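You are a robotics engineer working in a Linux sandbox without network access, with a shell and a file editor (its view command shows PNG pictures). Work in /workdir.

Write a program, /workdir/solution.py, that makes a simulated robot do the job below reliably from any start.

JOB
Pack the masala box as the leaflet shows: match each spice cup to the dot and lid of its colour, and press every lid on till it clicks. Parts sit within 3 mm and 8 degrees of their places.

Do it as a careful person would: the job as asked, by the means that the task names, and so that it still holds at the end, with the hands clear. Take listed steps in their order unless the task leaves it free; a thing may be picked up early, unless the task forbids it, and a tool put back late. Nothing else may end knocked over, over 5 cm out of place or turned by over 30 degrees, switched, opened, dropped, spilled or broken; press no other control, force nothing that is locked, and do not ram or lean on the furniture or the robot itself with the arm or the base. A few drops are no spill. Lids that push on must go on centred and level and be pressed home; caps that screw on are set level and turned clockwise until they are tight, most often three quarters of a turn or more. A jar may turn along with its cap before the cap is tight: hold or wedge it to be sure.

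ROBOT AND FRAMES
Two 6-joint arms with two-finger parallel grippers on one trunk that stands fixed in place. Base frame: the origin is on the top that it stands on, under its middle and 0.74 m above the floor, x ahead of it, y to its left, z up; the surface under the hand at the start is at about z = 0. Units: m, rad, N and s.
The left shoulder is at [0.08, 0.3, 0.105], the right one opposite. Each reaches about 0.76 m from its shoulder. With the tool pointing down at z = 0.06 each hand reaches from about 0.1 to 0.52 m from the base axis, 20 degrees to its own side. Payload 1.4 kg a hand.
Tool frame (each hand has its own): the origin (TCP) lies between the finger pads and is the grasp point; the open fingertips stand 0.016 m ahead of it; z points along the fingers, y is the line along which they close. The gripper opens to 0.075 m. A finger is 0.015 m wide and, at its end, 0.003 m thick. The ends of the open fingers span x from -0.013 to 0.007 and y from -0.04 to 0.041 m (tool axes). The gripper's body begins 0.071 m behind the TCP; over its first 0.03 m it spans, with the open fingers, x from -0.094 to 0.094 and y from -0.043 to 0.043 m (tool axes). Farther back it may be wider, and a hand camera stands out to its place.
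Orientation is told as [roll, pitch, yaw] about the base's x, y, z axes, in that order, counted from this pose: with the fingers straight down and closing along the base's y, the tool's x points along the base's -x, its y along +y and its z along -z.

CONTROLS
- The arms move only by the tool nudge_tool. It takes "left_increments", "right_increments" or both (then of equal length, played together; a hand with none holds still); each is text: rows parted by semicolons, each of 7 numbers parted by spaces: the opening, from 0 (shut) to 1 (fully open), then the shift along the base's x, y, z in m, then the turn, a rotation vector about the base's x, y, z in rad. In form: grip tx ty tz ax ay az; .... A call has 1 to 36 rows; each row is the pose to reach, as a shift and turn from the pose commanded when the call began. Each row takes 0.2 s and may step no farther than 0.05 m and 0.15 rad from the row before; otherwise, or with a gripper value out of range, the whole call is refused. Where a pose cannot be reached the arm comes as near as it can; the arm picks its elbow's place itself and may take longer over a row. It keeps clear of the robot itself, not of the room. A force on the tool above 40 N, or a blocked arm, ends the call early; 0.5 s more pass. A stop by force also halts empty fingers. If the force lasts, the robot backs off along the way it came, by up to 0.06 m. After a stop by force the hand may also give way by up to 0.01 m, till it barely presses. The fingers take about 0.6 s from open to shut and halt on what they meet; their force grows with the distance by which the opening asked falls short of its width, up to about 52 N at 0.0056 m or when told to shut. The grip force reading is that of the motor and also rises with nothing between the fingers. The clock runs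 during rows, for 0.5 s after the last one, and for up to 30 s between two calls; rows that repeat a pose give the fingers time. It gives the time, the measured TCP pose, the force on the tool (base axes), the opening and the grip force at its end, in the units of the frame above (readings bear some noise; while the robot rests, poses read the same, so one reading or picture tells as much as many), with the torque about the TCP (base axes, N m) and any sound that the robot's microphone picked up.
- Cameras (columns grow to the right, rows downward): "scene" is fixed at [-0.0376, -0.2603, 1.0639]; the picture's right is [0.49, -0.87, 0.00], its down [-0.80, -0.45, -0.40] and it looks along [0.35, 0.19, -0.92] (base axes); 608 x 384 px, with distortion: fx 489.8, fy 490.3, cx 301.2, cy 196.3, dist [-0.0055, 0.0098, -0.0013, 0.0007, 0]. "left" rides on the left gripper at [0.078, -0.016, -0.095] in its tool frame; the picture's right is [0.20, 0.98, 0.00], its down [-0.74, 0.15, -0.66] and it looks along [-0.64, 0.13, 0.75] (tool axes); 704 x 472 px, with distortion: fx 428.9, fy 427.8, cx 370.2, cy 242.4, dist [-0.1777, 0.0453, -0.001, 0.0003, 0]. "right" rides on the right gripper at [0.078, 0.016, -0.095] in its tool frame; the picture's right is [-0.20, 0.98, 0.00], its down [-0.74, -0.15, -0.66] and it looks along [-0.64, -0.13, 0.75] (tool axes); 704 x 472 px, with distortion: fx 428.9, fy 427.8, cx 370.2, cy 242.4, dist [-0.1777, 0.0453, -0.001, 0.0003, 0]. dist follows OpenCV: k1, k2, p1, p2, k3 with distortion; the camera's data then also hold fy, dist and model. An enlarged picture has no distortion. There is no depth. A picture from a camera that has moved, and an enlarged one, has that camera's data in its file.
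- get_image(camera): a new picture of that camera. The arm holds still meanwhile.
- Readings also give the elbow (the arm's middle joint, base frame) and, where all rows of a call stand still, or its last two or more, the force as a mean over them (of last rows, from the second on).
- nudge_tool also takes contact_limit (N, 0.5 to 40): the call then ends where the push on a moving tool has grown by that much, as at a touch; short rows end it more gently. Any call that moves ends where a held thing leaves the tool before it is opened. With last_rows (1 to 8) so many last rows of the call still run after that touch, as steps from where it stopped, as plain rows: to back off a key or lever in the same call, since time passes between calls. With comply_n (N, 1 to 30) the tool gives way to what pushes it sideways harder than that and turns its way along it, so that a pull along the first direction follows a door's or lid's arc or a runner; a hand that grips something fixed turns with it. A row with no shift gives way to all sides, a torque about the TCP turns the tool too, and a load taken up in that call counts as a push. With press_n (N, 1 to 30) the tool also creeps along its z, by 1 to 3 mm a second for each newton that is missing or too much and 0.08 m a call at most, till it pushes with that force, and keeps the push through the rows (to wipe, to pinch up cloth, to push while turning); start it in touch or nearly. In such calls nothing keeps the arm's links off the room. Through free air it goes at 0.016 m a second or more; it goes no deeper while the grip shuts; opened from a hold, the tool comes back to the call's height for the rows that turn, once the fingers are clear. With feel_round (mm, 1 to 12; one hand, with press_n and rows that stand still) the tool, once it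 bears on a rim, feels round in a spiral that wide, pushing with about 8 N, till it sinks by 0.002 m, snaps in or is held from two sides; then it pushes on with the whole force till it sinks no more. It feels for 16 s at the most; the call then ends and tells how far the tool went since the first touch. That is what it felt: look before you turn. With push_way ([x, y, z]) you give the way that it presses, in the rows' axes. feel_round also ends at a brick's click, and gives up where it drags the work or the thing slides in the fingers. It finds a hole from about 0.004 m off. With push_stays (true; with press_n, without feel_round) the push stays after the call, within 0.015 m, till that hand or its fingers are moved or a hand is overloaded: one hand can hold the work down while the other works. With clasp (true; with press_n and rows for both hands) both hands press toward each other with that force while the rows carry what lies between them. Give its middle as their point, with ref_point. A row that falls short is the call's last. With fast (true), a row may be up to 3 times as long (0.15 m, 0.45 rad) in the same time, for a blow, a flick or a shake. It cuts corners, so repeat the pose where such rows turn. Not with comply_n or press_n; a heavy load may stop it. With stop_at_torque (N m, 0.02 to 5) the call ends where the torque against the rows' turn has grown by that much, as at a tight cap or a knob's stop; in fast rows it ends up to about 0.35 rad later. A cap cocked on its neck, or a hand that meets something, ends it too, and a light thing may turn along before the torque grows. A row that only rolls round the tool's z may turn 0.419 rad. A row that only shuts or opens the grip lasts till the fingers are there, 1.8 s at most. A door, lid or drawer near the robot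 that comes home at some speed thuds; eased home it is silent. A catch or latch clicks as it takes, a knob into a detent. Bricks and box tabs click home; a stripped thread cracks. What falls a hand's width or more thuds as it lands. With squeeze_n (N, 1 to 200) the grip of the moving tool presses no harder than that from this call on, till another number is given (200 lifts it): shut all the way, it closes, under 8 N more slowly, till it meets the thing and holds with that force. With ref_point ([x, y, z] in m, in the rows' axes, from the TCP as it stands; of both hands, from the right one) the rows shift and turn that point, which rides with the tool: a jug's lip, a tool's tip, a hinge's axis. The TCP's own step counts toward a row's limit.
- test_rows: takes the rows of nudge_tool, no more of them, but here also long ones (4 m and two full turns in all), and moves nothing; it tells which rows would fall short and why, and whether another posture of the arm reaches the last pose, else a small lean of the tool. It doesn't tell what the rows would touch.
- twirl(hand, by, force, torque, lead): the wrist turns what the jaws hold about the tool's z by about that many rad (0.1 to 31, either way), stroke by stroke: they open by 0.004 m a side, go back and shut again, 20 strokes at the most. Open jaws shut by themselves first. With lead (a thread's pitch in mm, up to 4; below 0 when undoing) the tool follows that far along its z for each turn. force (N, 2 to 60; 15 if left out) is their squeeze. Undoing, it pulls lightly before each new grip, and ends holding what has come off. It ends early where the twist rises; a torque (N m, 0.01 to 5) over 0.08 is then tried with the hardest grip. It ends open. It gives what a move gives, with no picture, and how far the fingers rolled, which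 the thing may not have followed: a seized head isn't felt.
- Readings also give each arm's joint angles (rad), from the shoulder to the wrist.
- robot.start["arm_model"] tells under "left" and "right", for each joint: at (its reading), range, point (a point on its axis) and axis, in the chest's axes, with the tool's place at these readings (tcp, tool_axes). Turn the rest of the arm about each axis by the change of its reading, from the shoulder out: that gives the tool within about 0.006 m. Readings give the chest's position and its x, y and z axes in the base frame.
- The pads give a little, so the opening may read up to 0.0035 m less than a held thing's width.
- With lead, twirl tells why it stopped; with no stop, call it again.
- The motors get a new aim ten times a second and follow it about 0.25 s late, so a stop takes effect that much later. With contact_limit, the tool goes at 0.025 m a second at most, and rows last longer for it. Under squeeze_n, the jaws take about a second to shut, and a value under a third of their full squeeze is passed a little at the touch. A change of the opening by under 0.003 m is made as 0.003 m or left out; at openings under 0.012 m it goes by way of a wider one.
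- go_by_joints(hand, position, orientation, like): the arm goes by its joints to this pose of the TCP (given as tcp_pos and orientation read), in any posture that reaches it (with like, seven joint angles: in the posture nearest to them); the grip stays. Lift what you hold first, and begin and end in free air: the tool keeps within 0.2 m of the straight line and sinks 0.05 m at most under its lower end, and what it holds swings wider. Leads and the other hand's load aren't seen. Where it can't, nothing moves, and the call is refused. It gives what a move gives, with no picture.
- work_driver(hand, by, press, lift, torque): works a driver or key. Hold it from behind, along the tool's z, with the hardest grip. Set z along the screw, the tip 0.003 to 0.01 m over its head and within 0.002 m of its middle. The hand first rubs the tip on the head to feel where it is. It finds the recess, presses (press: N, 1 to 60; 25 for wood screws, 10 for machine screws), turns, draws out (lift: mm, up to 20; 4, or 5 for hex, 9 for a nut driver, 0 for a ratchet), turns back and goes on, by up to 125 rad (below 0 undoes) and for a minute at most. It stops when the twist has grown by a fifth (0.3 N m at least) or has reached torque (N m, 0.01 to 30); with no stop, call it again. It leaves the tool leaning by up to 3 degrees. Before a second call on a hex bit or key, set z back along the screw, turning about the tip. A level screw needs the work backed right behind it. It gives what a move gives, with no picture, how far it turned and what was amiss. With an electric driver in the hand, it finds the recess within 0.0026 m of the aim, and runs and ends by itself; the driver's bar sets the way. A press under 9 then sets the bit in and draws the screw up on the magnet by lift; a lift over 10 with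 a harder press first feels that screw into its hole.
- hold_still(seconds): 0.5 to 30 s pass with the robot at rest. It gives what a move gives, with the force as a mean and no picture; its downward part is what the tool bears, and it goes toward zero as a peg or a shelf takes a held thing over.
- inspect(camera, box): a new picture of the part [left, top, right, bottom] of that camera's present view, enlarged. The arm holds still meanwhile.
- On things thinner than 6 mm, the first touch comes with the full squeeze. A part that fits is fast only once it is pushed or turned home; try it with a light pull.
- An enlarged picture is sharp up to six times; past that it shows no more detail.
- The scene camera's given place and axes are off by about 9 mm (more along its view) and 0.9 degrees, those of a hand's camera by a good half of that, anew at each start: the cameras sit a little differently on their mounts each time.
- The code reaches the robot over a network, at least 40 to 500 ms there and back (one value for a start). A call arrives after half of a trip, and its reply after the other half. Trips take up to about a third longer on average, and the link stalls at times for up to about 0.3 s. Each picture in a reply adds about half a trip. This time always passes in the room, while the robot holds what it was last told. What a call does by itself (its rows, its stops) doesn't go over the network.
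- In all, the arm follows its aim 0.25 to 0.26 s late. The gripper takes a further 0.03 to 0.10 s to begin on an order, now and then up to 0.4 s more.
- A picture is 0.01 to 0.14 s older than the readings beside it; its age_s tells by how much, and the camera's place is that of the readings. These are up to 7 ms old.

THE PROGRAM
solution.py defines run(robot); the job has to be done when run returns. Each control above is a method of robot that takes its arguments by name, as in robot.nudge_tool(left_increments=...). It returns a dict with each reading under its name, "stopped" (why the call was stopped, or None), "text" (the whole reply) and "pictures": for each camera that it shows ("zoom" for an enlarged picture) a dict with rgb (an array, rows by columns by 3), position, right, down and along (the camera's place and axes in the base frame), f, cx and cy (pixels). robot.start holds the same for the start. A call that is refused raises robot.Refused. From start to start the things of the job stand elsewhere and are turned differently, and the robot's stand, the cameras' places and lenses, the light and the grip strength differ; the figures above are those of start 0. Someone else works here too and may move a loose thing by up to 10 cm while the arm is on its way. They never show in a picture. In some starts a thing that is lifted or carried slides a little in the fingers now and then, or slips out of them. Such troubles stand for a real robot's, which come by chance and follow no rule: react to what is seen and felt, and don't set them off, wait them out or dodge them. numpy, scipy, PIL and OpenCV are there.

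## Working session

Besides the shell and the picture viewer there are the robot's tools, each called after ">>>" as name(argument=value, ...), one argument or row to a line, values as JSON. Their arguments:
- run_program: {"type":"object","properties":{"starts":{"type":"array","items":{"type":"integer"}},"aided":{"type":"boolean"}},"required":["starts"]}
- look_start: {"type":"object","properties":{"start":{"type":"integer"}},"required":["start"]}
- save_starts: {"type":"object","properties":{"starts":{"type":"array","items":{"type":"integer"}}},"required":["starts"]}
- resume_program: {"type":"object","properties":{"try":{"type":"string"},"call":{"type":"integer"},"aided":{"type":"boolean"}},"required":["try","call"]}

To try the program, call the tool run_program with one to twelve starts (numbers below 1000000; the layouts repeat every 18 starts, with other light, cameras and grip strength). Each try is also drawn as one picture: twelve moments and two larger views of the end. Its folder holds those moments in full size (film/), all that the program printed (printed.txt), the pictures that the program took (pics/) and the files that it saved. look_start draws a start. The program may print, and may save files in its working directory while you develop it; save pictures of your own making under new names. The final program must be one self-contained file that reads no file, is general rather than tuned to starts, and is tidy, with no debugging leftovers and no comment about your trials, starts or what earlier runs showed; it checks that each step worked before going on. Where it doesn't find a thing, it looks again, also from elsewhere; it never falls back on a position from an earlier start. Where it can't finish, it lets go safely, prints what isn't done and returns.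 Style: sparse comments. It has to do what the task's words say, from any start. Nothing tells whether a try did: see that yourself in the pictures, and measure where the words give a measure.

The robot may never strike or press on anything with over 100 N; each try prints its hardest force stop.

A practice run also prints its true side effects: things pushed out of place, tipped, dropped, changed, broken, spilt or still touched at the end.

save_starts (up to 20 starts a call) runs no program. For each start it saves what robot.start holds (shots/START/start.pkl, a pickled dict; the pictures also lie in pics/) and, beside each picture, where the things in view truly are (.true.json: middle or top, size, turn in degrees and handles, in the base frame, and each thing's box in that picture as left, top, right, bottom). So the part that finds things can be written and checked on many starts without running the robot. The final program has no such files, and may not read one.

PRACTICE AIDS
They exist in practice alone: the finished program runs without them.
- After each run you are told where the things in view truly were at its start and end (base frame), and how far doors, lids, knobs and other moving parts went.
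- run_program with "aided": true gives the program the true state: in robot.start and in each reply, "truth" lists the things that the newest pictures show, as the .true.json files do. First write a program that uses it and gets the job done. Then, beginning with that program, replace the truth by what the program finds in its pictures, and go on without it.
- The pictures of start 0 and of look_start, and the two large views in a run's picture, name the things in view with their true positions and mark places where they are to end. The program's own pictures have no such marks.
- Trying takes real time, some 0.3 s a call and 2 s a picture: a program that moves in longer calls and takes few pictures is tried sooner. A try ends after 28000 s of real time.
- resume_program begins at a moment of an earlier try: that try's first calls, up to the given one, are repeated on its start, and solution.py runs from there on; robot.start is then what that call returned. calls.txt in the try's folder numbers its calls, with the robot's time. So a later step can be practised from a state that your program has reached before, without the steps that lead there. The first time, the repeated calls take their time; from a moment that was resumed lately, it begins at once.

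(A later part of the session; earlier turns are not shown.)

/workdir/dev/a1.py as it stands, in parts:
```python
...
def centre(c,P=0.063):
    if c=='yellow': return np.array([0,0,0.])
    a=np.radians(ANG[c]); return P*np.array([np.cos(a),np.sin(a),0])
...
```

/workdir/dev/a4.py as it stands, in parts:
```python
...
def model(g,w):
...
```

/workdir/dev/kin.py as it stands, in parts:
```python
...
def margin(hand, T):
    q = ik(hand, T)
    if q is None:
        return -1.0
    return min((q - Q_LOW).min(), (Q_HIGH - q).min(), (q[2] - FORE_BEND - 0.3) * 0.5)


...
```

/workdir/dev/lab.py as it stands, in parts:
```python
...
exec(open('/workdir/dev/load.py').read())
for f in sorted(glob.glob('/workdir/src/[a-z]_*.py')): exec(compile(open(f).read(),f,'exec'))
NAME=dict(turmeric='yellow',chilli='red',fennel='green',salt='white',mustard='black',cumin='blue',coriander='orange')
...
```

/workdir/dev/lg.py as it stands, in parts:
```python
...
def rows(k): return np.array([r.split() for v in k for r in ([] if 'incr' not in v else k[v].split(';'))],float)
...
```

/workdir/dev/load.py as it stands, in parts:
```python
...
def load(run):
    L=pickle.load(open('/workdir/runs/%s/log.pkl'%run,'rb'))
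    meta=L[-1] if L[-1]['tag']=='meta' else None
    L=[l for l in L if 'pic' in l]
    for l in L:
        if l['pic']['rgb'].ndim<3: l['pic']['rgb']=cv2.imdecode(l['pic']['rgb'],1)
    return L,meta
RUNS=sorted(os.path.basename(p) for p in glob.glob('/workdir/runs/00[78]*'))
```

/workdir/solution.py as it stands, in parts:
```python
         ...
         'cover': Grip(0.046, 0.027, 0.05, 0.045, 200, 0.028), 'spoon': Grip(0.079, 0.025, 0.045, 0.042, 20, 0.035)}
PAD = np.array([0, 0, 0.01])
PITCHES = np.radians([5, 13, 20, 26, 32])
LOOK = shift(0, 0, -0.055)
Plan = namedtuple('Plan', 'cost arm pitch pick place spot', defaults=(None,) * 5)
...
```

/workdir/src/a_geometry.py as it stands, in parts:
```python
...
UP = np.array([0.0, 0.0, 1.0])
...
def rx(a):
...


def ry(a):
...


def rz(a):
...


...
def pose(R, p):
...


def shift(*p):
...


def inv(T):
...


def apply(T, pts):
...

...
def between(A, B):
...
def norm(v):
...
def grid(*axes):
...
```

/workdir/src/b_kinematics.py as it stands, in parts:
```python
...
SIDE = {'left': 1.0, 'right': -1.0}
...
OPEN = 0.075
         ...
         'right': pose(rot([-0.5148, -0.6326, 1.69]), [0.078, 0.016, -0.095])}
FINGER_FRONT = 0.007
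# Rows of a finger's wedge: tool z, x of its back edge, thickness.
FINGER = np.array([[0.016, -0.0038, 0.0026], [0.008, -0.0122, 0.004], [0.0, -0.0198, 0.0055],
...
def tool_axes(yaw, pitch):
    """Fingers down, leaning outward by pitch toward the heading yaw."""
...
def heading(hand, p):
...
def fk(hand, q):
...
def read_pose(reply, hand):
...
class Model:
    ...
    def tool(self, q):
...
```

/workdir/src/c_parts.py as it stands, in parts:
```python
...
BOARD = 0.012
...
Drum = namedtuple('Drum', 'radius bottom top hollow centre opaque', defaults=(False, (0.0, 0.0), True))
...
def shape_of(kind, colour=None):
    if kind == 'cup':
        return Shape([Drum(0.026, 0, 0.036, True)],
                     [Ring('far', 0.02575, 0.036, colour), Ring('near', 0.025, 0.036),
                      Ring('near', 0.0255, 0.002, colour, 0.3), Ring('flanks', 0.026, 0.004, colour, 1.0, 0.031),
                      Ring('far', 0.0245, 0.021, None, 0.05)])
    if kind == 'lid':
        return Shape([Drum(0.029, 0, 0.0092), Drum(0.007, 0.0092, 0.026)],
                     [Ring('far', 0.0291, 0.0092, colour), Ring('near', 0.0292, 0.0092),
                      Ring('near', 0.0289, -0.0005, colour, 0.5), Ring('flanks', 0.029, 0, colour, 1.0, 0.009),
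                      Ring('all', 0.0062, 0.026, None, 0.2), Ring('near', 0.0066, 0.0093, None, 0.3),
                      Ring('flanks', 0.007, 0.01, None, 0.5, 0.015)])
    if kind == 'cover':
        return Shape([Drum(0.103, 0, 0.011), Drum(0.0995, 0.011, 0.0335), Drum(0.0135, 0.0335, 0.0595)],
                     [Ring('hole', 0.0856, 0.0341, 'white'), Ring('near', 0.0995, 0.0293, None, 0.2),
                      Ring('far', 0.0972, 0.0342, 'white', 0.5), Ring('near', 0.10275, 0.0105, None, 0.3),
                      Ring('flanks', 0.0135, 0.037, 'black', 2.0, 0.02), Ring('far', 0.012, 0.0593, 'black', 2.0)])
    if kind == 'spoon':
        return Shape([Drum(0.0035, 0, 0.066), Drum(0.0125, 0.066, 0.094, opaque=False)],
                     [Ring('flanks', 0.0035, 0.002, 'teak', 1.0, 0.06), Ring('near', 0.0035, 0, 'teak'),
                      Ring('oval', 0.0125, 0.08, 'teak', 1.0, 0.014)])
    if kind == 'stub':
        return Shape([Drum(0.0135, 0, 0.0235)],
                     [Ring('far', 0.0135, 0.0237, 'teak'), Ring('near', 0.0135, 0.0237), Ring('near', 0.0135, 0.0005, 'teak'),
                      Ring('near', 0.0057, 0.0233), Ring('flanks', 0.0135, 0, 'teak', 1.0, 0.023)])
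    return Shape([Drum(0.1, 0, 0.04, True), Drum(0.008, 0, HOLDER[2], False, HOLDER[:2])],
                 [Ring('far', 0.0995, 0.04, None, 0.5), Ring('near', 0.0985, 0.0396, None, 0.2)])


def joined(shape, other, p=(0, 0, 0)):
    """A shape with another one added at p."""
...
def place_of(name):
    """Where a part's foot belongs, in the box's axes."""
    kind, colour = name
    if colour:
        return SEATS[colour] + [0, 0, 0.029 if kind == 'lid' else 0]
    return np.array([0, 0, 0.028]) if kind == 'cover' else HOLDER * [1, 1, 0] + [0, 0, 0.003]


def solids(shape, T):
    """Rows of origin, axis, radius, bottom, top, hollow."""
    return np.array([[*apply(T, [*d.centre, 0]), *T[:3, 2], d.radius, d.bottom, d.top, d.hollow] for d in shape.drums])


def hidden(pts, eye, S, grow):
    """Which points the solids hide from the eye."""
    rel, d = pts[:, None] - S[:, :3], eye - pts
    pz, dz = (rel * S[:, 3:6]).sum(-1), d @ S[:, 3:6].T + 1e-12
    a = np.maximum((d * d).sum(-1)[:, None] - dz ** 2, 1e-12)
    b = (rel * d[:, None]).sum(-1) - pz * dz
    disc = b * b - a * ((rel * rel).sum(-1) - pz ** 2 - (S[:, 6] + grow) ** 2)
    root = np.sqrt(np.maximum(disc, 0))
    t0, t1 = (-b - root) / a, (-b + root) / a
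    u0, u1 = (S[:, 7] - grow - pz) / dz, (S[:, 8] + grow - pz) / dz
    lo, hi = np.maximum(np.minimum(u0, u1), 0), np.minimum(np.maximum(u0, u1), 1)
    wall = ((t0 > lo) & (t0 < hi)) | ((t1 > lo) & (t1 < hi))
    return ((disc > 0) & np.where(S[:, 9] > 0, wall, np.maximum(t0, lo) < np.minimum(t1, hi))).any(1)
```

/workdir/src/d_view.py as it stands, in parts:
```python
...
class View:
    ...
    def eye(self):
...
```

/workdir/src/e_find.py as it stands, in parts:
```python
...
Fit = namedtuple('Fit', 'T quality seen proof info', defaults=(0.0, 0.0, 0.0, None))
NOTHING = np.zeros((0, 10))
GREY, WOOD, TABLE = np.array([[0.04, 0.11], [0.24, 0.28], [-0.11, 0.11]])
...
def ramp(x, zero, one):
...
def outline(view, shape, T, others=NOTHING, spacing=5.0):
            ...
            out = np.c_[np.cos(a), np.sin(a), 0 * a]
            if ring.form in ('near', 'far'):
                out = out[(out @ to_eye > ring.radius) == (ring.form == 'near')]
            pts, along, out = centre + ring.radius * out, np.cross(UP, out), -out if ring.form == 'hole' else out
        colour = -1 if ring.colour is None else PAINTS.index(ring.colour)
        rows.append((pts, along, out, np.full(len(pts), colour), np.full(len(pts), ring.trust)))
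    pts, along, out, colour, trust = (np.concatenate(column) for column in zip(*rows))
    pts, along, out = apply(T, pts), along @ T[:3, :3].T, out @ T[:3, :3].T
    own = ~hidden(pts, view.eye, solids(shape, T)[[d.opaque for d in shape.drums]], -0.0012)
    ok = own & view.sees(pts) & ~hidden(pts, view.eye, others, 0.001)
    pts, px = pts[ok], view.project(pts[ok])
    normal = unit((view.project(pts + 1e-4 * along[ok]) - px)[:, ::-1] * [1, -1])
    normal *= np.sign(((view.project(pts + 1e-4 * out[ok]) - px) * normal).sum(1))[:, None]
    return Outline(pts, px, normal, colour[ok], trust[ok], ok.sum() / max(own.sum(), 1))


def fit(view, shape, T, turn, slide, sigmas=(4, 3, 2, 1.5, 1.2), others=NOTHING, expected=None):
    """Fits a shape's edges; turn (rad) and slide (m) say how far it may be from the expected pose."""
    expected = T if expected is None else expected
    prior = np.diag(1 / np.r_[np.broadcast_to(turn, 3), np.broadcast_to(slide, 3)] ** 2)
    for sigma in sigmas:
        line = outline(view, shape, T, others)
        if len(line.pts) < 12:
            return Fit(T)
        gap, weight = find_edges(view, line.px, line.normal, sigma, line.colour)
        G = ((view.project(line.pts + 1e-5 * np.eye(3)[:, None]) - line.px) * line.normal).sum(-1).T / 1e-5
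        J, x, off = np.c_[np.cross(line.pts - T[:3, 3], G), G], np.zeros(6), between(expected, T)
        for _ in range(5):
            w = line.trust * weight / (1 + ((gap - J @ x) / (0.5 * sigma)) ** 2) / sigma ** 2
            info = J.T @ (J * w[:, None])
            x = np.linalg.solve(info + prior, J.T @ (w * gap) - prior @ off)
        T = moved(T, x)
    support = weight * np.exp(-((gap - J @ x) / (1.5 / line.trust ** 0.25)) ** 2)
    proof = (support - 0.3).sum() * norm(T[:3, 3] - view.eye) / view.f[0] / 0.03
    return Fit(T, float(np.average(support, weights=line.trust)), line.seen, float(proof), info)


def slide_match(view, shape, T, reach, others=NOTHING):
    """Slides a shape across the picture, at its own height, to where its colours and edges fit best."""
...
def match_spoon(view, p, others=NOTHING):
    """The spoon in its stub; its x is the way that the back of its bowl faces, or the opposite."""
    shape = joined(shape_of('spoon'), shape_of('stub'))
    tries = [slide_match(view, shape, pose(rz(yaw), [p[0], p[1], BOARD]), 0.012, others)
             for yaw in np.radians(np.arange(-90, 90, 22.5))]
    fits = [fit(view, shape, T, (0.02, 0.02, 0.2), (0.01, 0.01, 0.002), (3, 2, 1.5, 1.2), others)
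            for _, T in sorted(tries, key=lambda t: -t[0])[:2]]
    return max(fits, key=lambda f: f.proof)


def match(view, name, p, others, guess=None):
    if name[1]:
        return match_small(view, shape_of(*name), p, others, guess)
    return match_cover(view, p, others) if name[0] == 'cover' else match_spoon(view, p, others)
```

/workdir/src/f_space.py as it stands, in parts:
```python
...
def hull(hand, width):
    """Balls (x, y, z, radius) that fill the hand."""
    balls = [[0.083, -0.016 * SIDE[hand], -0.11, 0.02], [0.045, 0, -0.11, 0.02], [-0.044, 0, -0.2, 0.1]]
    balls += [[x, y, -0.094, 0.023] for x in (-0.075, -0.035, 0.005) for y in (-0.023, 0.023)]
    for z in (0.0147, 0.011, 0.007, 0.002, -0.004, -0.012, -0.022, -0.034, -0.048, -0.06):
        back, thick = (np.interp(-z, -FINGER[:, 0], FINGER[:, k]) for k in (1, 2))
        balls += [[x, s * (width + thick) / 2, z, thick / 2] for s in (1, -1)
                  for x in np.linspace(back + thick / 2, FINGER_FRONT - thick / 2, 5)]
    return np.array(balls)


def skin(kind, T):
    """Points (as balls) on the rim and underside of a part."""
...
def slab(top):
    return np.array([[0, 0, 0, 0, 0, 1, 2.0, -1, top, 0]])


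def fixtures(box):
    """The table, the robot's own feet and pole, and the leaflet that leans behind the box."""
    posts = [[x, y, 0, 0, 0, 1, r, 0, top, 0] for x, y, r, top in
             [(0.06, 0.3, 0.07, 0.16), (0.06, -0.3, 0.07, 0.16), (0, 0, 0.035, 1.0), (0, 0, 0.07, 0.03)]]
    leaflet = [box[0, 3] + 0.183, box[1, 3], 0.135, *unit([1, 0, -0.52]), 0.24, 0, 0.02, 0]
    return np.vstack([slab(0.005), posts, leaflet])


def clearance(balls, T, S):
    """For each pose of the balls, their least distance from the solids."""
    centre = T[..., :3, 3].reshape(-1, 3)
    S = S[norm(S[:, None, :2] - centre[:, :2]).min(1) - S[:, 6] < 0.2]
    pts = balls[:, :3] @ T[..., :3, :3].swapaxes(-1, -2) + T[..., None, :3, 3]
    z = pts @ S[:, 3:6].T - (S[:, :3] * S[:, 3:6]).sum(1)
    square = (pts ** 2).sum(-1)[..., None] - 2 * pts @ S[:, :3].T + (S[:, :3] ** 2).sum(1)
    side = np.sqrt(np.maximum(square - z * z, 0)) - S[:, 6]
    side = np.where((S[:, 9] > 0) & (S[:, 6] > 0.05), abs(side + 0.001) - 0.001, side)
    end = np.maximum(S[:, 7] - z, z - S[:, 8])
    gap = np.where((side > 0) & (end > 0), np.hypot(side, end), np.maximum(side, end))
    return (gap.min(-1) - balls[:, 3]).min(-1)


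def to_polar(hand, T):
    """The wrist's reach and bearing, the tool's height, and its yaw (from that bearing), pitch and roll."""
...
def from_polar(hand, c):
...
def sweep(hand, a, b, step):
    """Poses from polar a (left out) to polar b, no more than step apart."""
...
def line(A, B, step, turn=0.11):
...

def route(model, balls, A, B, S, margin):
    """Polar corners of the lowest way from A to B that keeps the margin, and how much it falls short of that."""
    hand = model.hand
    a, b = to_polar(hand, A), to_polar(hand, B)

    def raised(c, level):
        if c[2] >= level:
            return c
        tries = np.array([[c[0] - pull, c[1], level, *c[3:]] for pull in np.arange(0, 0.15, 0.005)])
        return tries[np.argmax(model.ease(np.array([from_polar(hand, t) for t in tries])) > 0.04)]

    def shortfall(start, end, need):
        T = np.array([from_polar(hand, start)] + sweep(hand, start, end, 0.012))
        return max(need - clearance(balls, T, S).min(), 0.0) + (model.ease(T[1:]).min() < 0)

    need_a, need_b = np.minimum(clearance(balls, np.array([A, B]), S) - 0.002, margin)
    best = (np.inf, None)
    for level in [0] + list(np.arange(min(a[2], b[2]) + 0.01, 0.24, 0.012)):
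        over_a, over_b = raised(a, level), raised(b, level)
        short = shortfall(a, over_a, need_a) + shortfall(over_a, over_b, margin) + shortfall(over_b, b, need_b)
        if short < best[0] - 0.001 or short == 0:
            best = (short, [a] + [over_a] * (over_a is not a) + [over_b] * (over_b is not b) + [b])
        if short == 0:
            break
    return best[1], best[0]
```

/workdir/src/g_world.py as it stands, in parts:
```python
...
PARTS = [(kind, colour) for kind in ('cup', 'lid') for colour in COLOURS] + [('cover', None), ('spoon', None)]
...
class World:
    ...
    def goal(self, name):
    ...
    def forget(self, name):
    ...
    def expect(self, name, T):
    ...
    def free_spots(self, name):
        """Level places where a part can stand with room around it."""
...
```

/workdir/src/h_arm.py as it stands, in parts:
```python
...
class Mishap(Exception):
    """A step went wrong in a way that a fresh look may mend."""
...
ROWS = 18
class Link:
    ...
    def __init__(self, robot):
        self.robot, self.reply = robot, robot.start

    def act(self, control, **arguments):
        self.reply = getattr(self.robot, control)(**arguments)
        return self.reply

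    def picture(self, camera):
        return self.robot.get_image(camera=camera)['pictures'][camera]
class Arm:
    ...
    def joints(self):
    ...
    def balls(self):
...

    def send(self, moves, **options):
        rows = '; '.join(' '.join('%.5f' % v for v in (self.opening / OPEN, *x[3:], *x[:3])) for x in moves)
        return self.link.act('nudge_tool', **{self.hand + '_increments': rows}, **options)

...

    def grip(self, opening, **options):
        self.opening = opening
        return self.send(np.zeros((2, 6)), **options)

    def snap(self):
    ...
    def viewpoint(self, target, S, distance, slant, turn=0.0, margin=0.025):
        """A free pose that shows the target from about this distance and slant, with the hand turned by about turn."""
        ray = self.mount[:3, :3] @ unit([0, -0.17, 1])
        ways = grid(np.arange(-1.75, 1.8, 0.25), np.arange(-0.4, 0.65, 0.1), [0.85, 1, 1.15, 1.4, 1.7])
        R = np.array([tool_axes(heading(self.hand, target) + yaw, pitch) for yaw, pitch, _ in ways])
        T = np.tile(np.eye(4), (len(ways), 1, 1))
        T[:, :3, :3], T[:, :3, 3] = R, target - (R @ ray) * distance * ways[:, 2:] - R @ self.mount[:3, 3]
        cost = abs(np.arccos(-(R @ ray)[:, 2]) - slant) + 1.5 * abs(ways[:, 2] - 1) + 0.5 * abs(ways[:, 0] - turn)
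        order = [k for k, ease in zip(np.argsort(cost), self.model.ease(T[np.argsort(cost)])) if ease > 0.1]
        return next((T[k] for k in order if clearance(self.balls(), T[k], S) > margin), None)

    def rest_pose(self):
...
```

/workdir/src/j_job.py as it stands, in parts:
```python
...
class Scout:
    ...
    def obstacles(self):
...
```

```bash
cd /workdir && python - <<'E'
import re
def sub(f,a,b,cnt=1):
    s=open('/workdir/src/'+f).read(); assert a in s,(f,a); open('/workdir/src/'+f,'w').write(s.replace(a,b))
sub('c_parts.py',"np.array([0, 0, 0.028]) if kind == 'cover'","np.array([0, 0, 0.031]) if kind == 'cover'")
sub('c_parts.py',"[Drum(0.103, 0, 0.011), Drum(0.0995, 0.011, 0.0335), Drum(0.0135, 0.0335, 0.0595)]",
    "[Drum(0.103, 0, 0.011, True), Drum(0.0995, 0.011, 0.0335, True), Drum(0.0135, 0.0335, 0.0595),\n                      Drum(0.0865, 0.031, 0.034, True), Drum(0.0995, 0.031, 0.0335, opaque=False)]")
sub('c_parts.py','''def solids(shape, T):
    """Rows of origin, axis, radius, bottom, top, hollow."""
    return np.array([[*apply(T, [*d.centre, 0]), *T[:3, 2], d.radius, d.bottom, d.top, d.hollow] for d in shape.drums])
''','''def solids(shape, T):
    """Rows of origin, axis, radius, bottom, top, hollow, opaque."""
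    return np.array([[*apply(T, [*d.centre, 0]), *T[:3, 2], d.radius, d.bottom, d.top, d.hollow, d.opaque]
                     for d in shape.drums])
''')
sub('c_parts.py','''    rel, d = pts[:, None] - S[:, :3], eye - pts
''','''    S = S[S[:, 10] > 0]
    rel, d = pts[:, None] - S[:, :3], eye - pts
''')
sub('e_find.py',"solids(shape, T)[[d.opaque for d in shape.drums]]","solids(shape, T)")
sub('e_find.py',"np.zeros((0, 10))","np.zeros((0, 11))")
sub('e_find.py','''others=NOTHING, expected=None):
    """Fits a shape's edges; turn (rad) and slide (m) say how far it may be from the expected pose."""
    expected = T if expected is None else expected
    prior = np.diag(1 / np.r_[np.broadcast_to(turn, 3), np.broadcast_to(slide, 3)] ** 2)
''','''others=NOTHING, axes=np.eye(3)):
    """Fits a shape's edges; turn (rad) and slide (m) say how far it may be from T, about and along these axes."""
    prior = np.kron(np.eye(2), axes) / np.r_[np.broadcast_to(turn, 3), np.broadcast_to(slide, 3)]
    expected, prior = T, prior @ prior.T
''')
sub('e_find.py','''    """The spoon in its stub; its x is the way that the back of its bowl faces, or the opposite."""
    shape = joined(shape_of('spoon'), shape_of('stub'))
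    tries = [slide_match(view, shape, pose(rz(yaw), [p[0], p[1], BOARD]), 0.012, others)
             for yaw in np.radians(np.arange(-90, 90, 22.5))]
    fits = [fit(view, shape, T, (0.02, 0.02, 0.2), (0.01, 0.01, 0.002), (3, 2, 1.5, 1.2), others)
            for _, T in sorted(tries, key=lambda t: -t[0])[:2]]
    return max(fits, key=lambda f: f.proof)
''','''    """The spoon in its stub, with x across its bowl; it faces the robot unless it is plainly turned."""
    shape = joined(shape_of('spoon'), shape_of('stub'))
    tries = [slide_match(view, shape, pose(rz(yaw), [p[0], p[1], BOARD]), 0.012, others)[1]
             for yaw in np.radians([0, 30, -30, 60, -60, 90])]
    fits = [fit(view, shape, T, (0.02, 0.02, 0.002), (0.01, 0.01, 0.002), (3, 2, 1.5, 1.2), others) for T in tries]
    return max(fits, key=lambda f: f.proof + 0.2 * (f is fits[0]))
''')
sub('e_find.py','''def match(view, name''','''def match_held(view, shape, tool, T):
    """A part between the pads, where it may have slid or swung about the line of the grip."""
    def refine(start, sigmas):
        return fit(view, shape, start, (0.02, 0.2, 0.02), (0.006, 0.001, 0.006), sigmas, axes=tool[:3, :3])

    best = refine(T, (6, 4, 3, 2, 1.5, 1.2))
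    if best.quality < 0.55:
        ways = grid(np.arange(-0.6, 0.61, 0.1), np.arange(-0.008, 0.0081, 0.004), np.arange(-0.006, 0.0151, 0.003))
        tries = [tool @ shift(*PAD) @ pose(ry(a), [x, 0, z]) @ shift(*-PAD) @ inv(tool) @ T for a, x, z in ways]
        scores = [slide_match(view, shape, start, 0)[0] for start in tries]
        best = max([best] + [refine(tries[k], (5, 4, 3, 2, 1.5, 1.2)) for k in np.argsort(scores)[-4:]],
                   key=lambda f: f.proof)
    return best


def match(view, name''')
sub('b_kinematics.py',"FINGER_FRONT = 0.007\n","PAD = np.array([0, 0, 0.01])\nFINGER_FRONT = 0.007\n")
sub('f_space.py',"[-0.044, 0, -0.2, 0.1]]","[-0.044, 0, -0.17, 0.045]]")
sub('f_space.py',"2.0, -1, top, 0]]","2.0, -1, top, 0, 1]]")
sub('f_space.py',"r, 0, top, 0] for","r, 0, top, 0, 1] for")
sub('f_space.py',"[(0.06, 0.3, 0.07, 0.16), (0.06, -0.3, 0.07, 0.16),","[(0.06, 0.3, 0.06, 0.165), (0.06, -0.3, 0.06, 0.165),")
sub('f_space.py',"0.24, 0, 0.02, 0]","0.24, 0, 0.02, 0, 1]")
s=open('/workdir/src/f_space.py').read()
s=s[:s.index('def route(')]+'''def route(model, balls, A, B, S, margin):
    """Polar corners of the lowest way up from A, across and down to B, and by how much it falls short of the margin."""
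    hand, a, b = model.hand, to_polar(model.hand, A), to_polar(model.hand, B)
    crowd = np.vstack([S, slab(BOARD + 0.04)])

    def raised(c, level):
        tries = [[c[0] + out, c[1], max(level, c[2]), *c[3:]] for out in sorted(np.arange(-28, 13) * 0.005, key=abs)]
        T = np.array([from_polar(hand, t) for t in tries])
        ok = (model.ease(T) > min(0.04, model.ease(from_polar(hand, c)) - 1e-6))
        return np.array(tries[np.argmax(ok * 2 + (clearance(balls, T, S[S[:, 8] > 0.15]) > margin))])

    def shortfall(start, end, solid, need):
        T = np.array([from_polar(hand, start)] + sweep(hand, start, end, 0.012))
        return max(need - clearance(balls, T, solid).min(), 0.0) + (model.ease(T[1:]).min() < 0)

    need_a, need_b = np.minimum(clearance(balls, np.array([A, B]), S) - 0.002, 0.01)
    best = (None, np.inf)
    for level in np.arange(min(a[2], b[2]), 0.24, 0.008):
        way = [a, raised(a, level), raised(b, level), b]
        short = shortfall(*way[:2], S, need_a) + shortfall(*way[1:3], crowd, margin) + shortfall(*way[2:], S, need_b)
        if short < best[1] - 0.001 or short == 0:
            best = (way, short)
        if short == 0:
            break
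    return best


'''
s=s.replace("    S = S[norm(S[:, None, :2] - centre[:, :2]).min(1) - S[:, 6] < 0.2]\n","    S = np.vstack([slab(-0.5), S[norm(S[:, None, :2] - centre[:, :2]).min(1) - S[:, 6] < 0.2]])\n")
s=s.replace("(S[:, 9] > 0) & (S[:, 6] > 0.05)","(S[:, 9] > 0) & (S[:, 6] > 0.05)")
open('/workdir/src/f_space.py','w').write(s)

s=open('/workdir/src/h_arm.py').read()
a=s.index("    def send("); b=s.index("    def grip(")
s=s[:a]+'''    def rows(self, poses):
        """The rows that lead through these true poses, counted from where the hand is."""
        aims = [fk(self.hand, self.model.joints(T)) for T in poses]
        if not np.isfinite(aims).all():
            raise Mishap('a pose is out of reach')
        here = read_pose(self.link.reply, self.hand)
        moves = [between(here, T) for A, B in zip([here] + aims, aims) for T in line(A, B, 0.048, 0.125)]
        text = '; '.join(' '.join('%.5f' % v for v in (self.opening / OPEN, *x[3:], *x[:3])) for x in moves)
        return {self.hand + '_increments': text}

    def reaches(self, poses):
        return 'fall short' not in self.link.robot.test_rows(**self.rows(poses))['text']

    def follow(self, poses, **options):
        for first in range(0, len(poses), ROWS):
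            stopped = self.link.act('nudge_tool', **self.rows(poses[first:first + ROWS]), **options)['stopped']
            if self.load and not self.holds():
                raise Mishap('it slipped out of the fingers')
            if stopped:
                raise Mishap(stopped)

    def holds(self):
        reply, grip = self.link.reply, GRIPS[self.load.name[0]]
        return self.width > 0.4 * grip.width and reply[self.hand + '_grasp_force'] > 3 and 'left the tool' not in reply['text']

    def glide(self, T, step=0.015):
        self.follow(line(self.T, T, step))

    def settle(self, T, point=np.zeros(3), within=0.0007, tries=3):
        """Corrects what friction and sag have left at a point (tool axes), and returns the distance that remains."""
        for tried in range(tries + 1):
            gap = norm(apply(self.T, point) - apply(T, point))
            if tried == tries or gap < within and norm(between(self.T, T)[:3]) < 0.015:
                return gap
            self.follow([T])

    def travel(self, T, S, margin=0.022, land=True):
        corners, short = route(self.model, self.balls(), self.T, T, S, margin)
        if short > 0.7 * margin:
            raise Mishap('there is no free way')
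        poses = []
        for a, b in zip(corners, corners[1:] if land else corners[1:3]):
            if norm(b - a) > 1e-6:
                poses += poses[-1:] + sweep(self.hand, a, b, 0.03 if self.load else 0.04)
        self.follow(poses)

'''+s[b:]
s=s.replace('''        self.opening = opening
        return self.send(np.zeros((2, 6)), **options)
''','''        self.opening = opening
        self.follow([self.T] * 2, **options)
''')
s=s.replace('''        self.robot, self.reply = robot, robot.start
''','''        self.robot, self.reply, self.clicks = robot, robot.start, 0
''').replace('''(**arguments)
        return self.reply''','''(**arguments)
        self.clicks += any(row.startswith('heard') and ('snap' in row or 'click' in row)
                           for row in self.reply['text'].splitlines())
        return self.reply''')
s=s.replace("if clearance(self.balls(), T[k], S) > margin), None)","if clearance(self.balls(), T[k], S) > margin), None)")
open('/workdir/src/h_arm.py','w').write(s)
E
cat > src/i_plan.py <<'E'
# ---------------------------------------------------------------- choosing grasps

# height: of the pads on the part; approach, release: openings; hover, entry: heights over the part's place.
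Grip = namedtuple('Grip', 'height width approach release squeeze hover entry')
GRIPS = {'cup': Grip(0.024, 0.052, 0.07, 0.057, 25, 0.046, 0.009),
         'lid': Grip(0.0195, 0.014, 0.036, 0.028, 40, 0.014, 0.009),
         'cover': Grip(0.046, 0.027, 0.05, 0.045, 200, 0.02, 0.012),
         'spoon': Grip(0.079, 0.025, 0.045, 0.042, 20, 0.033, 0.028)}
LEANS = np.radians(grid([-45, -32, -20, -8, 5, 13, 20, 26, 32, 42, 52], [0]))
SPOON_LEANS = np.radians(grid([0, 10, 20, 30], [-24, -12, 0, 12, 24]))
STANDING = np.radians([-30, 38])
LOOK = shift(0, 0, -0.055)
Plan = namedtuple('Plan', 'cost arm lean yaw spot', defaults=(None,) * 4)


def grasp(kind, yaw, lean):
    """The tool's pose in a part's axes; lean is its pitch and roll."""
    R = rz(yaw) @ rx(lean[1]) @ tool_axes(0, lean[0])
    return pose(R, GRIPS[kind].height * UP - R @ PAD)


def lifted(T, height):
    return shift(0, 0, height) @ T


def first_lift(kind):
    return 0.032 if kind == 'spoon' else 0.018


def rate(arm, kind, P, S, leans, hover=None, shunned=()):
    """For each lean, the cost and the yaw of the best way to take a part at P, or to lower it there from hover."""
    grip, facing = GRIPS[kind], heading(arm.hand, P[:3, 3]) - np.arctan2(P[1, 0], P[0, 0])
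    yaws = np.zeros(1) if kind == 'spoon' else facing + np.radians(np.arange(-110, 111, 10))
    T = np.array([[P @ grasp(kind, yaw, lean) for yaw in yaws] for lean in leans])
    if hover is None:
        ease = arm.model.ease(np.array([T, lifted(T, first_lift(kind)), T @ LOOK])).min(0)
        checks = [(grip.approach, T), (grip.approach, T @ shift(0, 0, -0.02)), (OPEN, T @ LOOK)]
    else:
        ease = arm.model.ease(np.array([T, lifted(T, max(hover, 0.022))])).min(0)
        checks = [(grip.release, T), (grip.release, lifted(T, 0.015))]
    room, ok = np.full(ease.shape, -1.0), ease > 0.02
    if ok.any():
        room[ok] = np.min([clearance(hull(arm.hand, width), poses[ok], S) for width, poses in checks], 0)
    cost = (3 * ramp(ease, 0.2, 0.02) ** 2 + 4 * ramp(room, 0.01, 0.001) ** 2 + 0.3 * abs(yaws - facing)
            + 2 * norm(leans - [0.25, 0])[:, None])
    for hand, bad in shunned:
        alike = (norm(T[..., :3, 3] - bad[:3, 3]) < 0.02) & ((T[..., :3, :3] * bad[:3, :3]).sum((-1, -2)) > 2.85)
        cost += 3 * alike * (hand == arm.hand)
    cost[room <= 0.001] = np.inf
    return cost.min(1), yaws[cost.argmin(1)]


def rate_place(world, arm, name, leans):
    cost, yaw = rate(arm, name[0], world.goal(name), world.obstacles(name), leans, GRIPS[name[0]].hover)
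    return np.where((leans[:, 0] > -0.25) & (leans[:, 0] < STANDING[1]), cost, np.inf), yaw


def rate_spot(world, arm, name, leans, spot):
    """A steeply held part is set down leaning a little, and rights itself."""
    return rate(arm, name[0], spot, world.obstacles(name), np.clip(leans, *STANDING), 0.02)


def likely_spots(world, name, arms, near, count=6):
    """A few free spots, well apart, that these arms reach easily."""
    free = world.free_spots(name)
    rank = ramp(free[:, 3], 0.05, 0.012) + norm(free[:, :2] - near[:2]) + norm(free[:, :2] - world.box[:2, 3])
    for arm in arms:
        rank += 10 * np.maximum(abs(norm(free[:, :2] - [0.06, 0.3 * SIDE[arm.hand]]) - 0.32) - 0.08, 0)
    for _ in range(count * (len(free) > 0)):
        spot = shift(*free[rank.argmin(), :3])
        rank[norm(free[:, :2] - spot[:2, 3]) < 0.04] += 100
        yield spot


def make_plan(world, arms, name, shunned):
    """The best grasp that takes a part to its place or, failing that, to a spot from which one does."""
    kind, P, S = name[0], world.loose[name], world.obstacles(name)
    leans = SPOON_LEANS if kind == 'spoon' else LEANS
    picks = {arm: rate(arm, kind, P, S, leans, None, shunned) for arm in arms}
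    places = {arm: rate_place(world, arm, name, leans)[0] for arm in arms}

    def best(arm, after, spot=None):
        cost = picks[arm][0] + after
        return Plan(cost.min(), arm, leans[cost.argmin()], picks[arm][1][cost.argmin()], spot)

    plans = [best(arm, places[arm]) for arm in arms]
    giver, taker = min(arms, key=lambda arm: picks[arm][0].min()), min(arms, key=lambda arm: places[arm].min())
    least = picks[giver][0].min() + places[taker].min() + 3
    if kind != 'spoon' and min(plan.cost for plan in plans) > least:
        for near in {giver, taker}:
            for spot in likely_spots(world, name, {giver, near}, P[:3, 3], 4):
                onward = (rate(taker, kind, spot, S, leans)[0] + places[taker]).min()
                plans.append(best(giver, rate_spot(world, giver, name, leans, spot)[0] + min(onward, 12) + 2, spot))
    return min(plans, key=lambda plan: plan.cost)


E
cat > dev/ev5.py <<'E'
# plan every part of every layout from the surveyed worlds
exec(open('/workdir/dev/lab.py').read())
from multiprocessing import Pool
import time
def two(a):
    r,d=a; w=World(d['box']); w.__dict__.update(d); w.fixed=fixtures(w.box); w.surveyed=True; arms=[Arm(None,h) for h in SIDE]; s=r; t0=time.process_time()
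    w.expect(PARTS[-1],shift(*w.loose[PARTS[-1]][:3,3]))
    for n in PARTS:
        t=' %s%s:'%(n[0][:2],(n[1] or '')[:3]); show=n[0]=='spoon'
        for k in range(4):
            p=make_plan(w,arms,n,[]); 
            if not np.isfinite(p.cost): t+='NONE'; show=1; break
            G=grasp(n[0],p.yaw,p.lean); A=lifted(w.loose[n]@G,first_lift(n[0])); goal=w.goal(n) if p.spot is None else p.spot
            y=(rate_place(w,p.arm,n,p.lean[None]) if p.spot is None else rate_spot(w,p.arm,n,p.lean[None],p.spot))[1][0]
            Bp=lifted(goal@grasp(n[0],y,np.clip(p.lean,*STANDING)),GRIPS[n[0]].hover if p.spot is None else 0.02)
            c,s0=route(p.arm.model,hull(p.arm.hand,OPEN),p.arm.rest_pose(),w.loose[n]@G@LOOK,w.obstacles(),0.022)
            c,short=route(p.arm.model,np.vstack([hull(p.arm.hand,GRIPS[n[0]].width),skin(n[0],inv(G))]),A,Bp,w.obstacles(n),0.022)
            t+='%s%.0f,%.0f/%.1f%s'%(p.arm.hand[0].upper(),*np.degrees(p.lean),p.cost,'(!%.3f %.3f)'%(s0,short) if short+s0 else ''); show|=bool(short+s0) or p.cost>4.5
            if p.spot is None: break
            t+='>'; w.expect(n,p.spot)
        w.packed.add(n); w.forget(n)
        if show: s+=t
    return s+' %.0fs'%(time.process_time()-t0)
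for s in Pool(2).map(two,zip(RUNS,pickle.load(open('/workdir/tmp/worlds.pkl','rb')))): print(s)
E
export OMP_NUM_THREADS=1 OPENBLAS_NUM_THREADS=1; time python dev/ev5.py
```

```text
007_start0 cuora:L-8,0/6.6>R13,0/2.8 sp:R10,0/0.6 5s
007_start11 sp:R10,0/0.6 4s
008_start10 sp:R10,0/0.6 4s
008_start13 sp:R10,0/0.6 4s
008_start15 sp:R10,0/0.6 3s
008_start2 cublu:R52,0/5.2>L13,0/0.6 liwhi:R20,0/4.9 sp:R10,0/0.6 3s
008_start3 cugre:L52,0/5.3>R26,0/1.2 sp:R10,0/0.5 4s
008_start4 sp:R10,0/0.6 4s
008_start5 sp:R10,0/0.6 4s
008_start8 sp:L10,-12/2.2 2s
real	0m21.682s
user	0m36.478s
sys	0m1.585s
```

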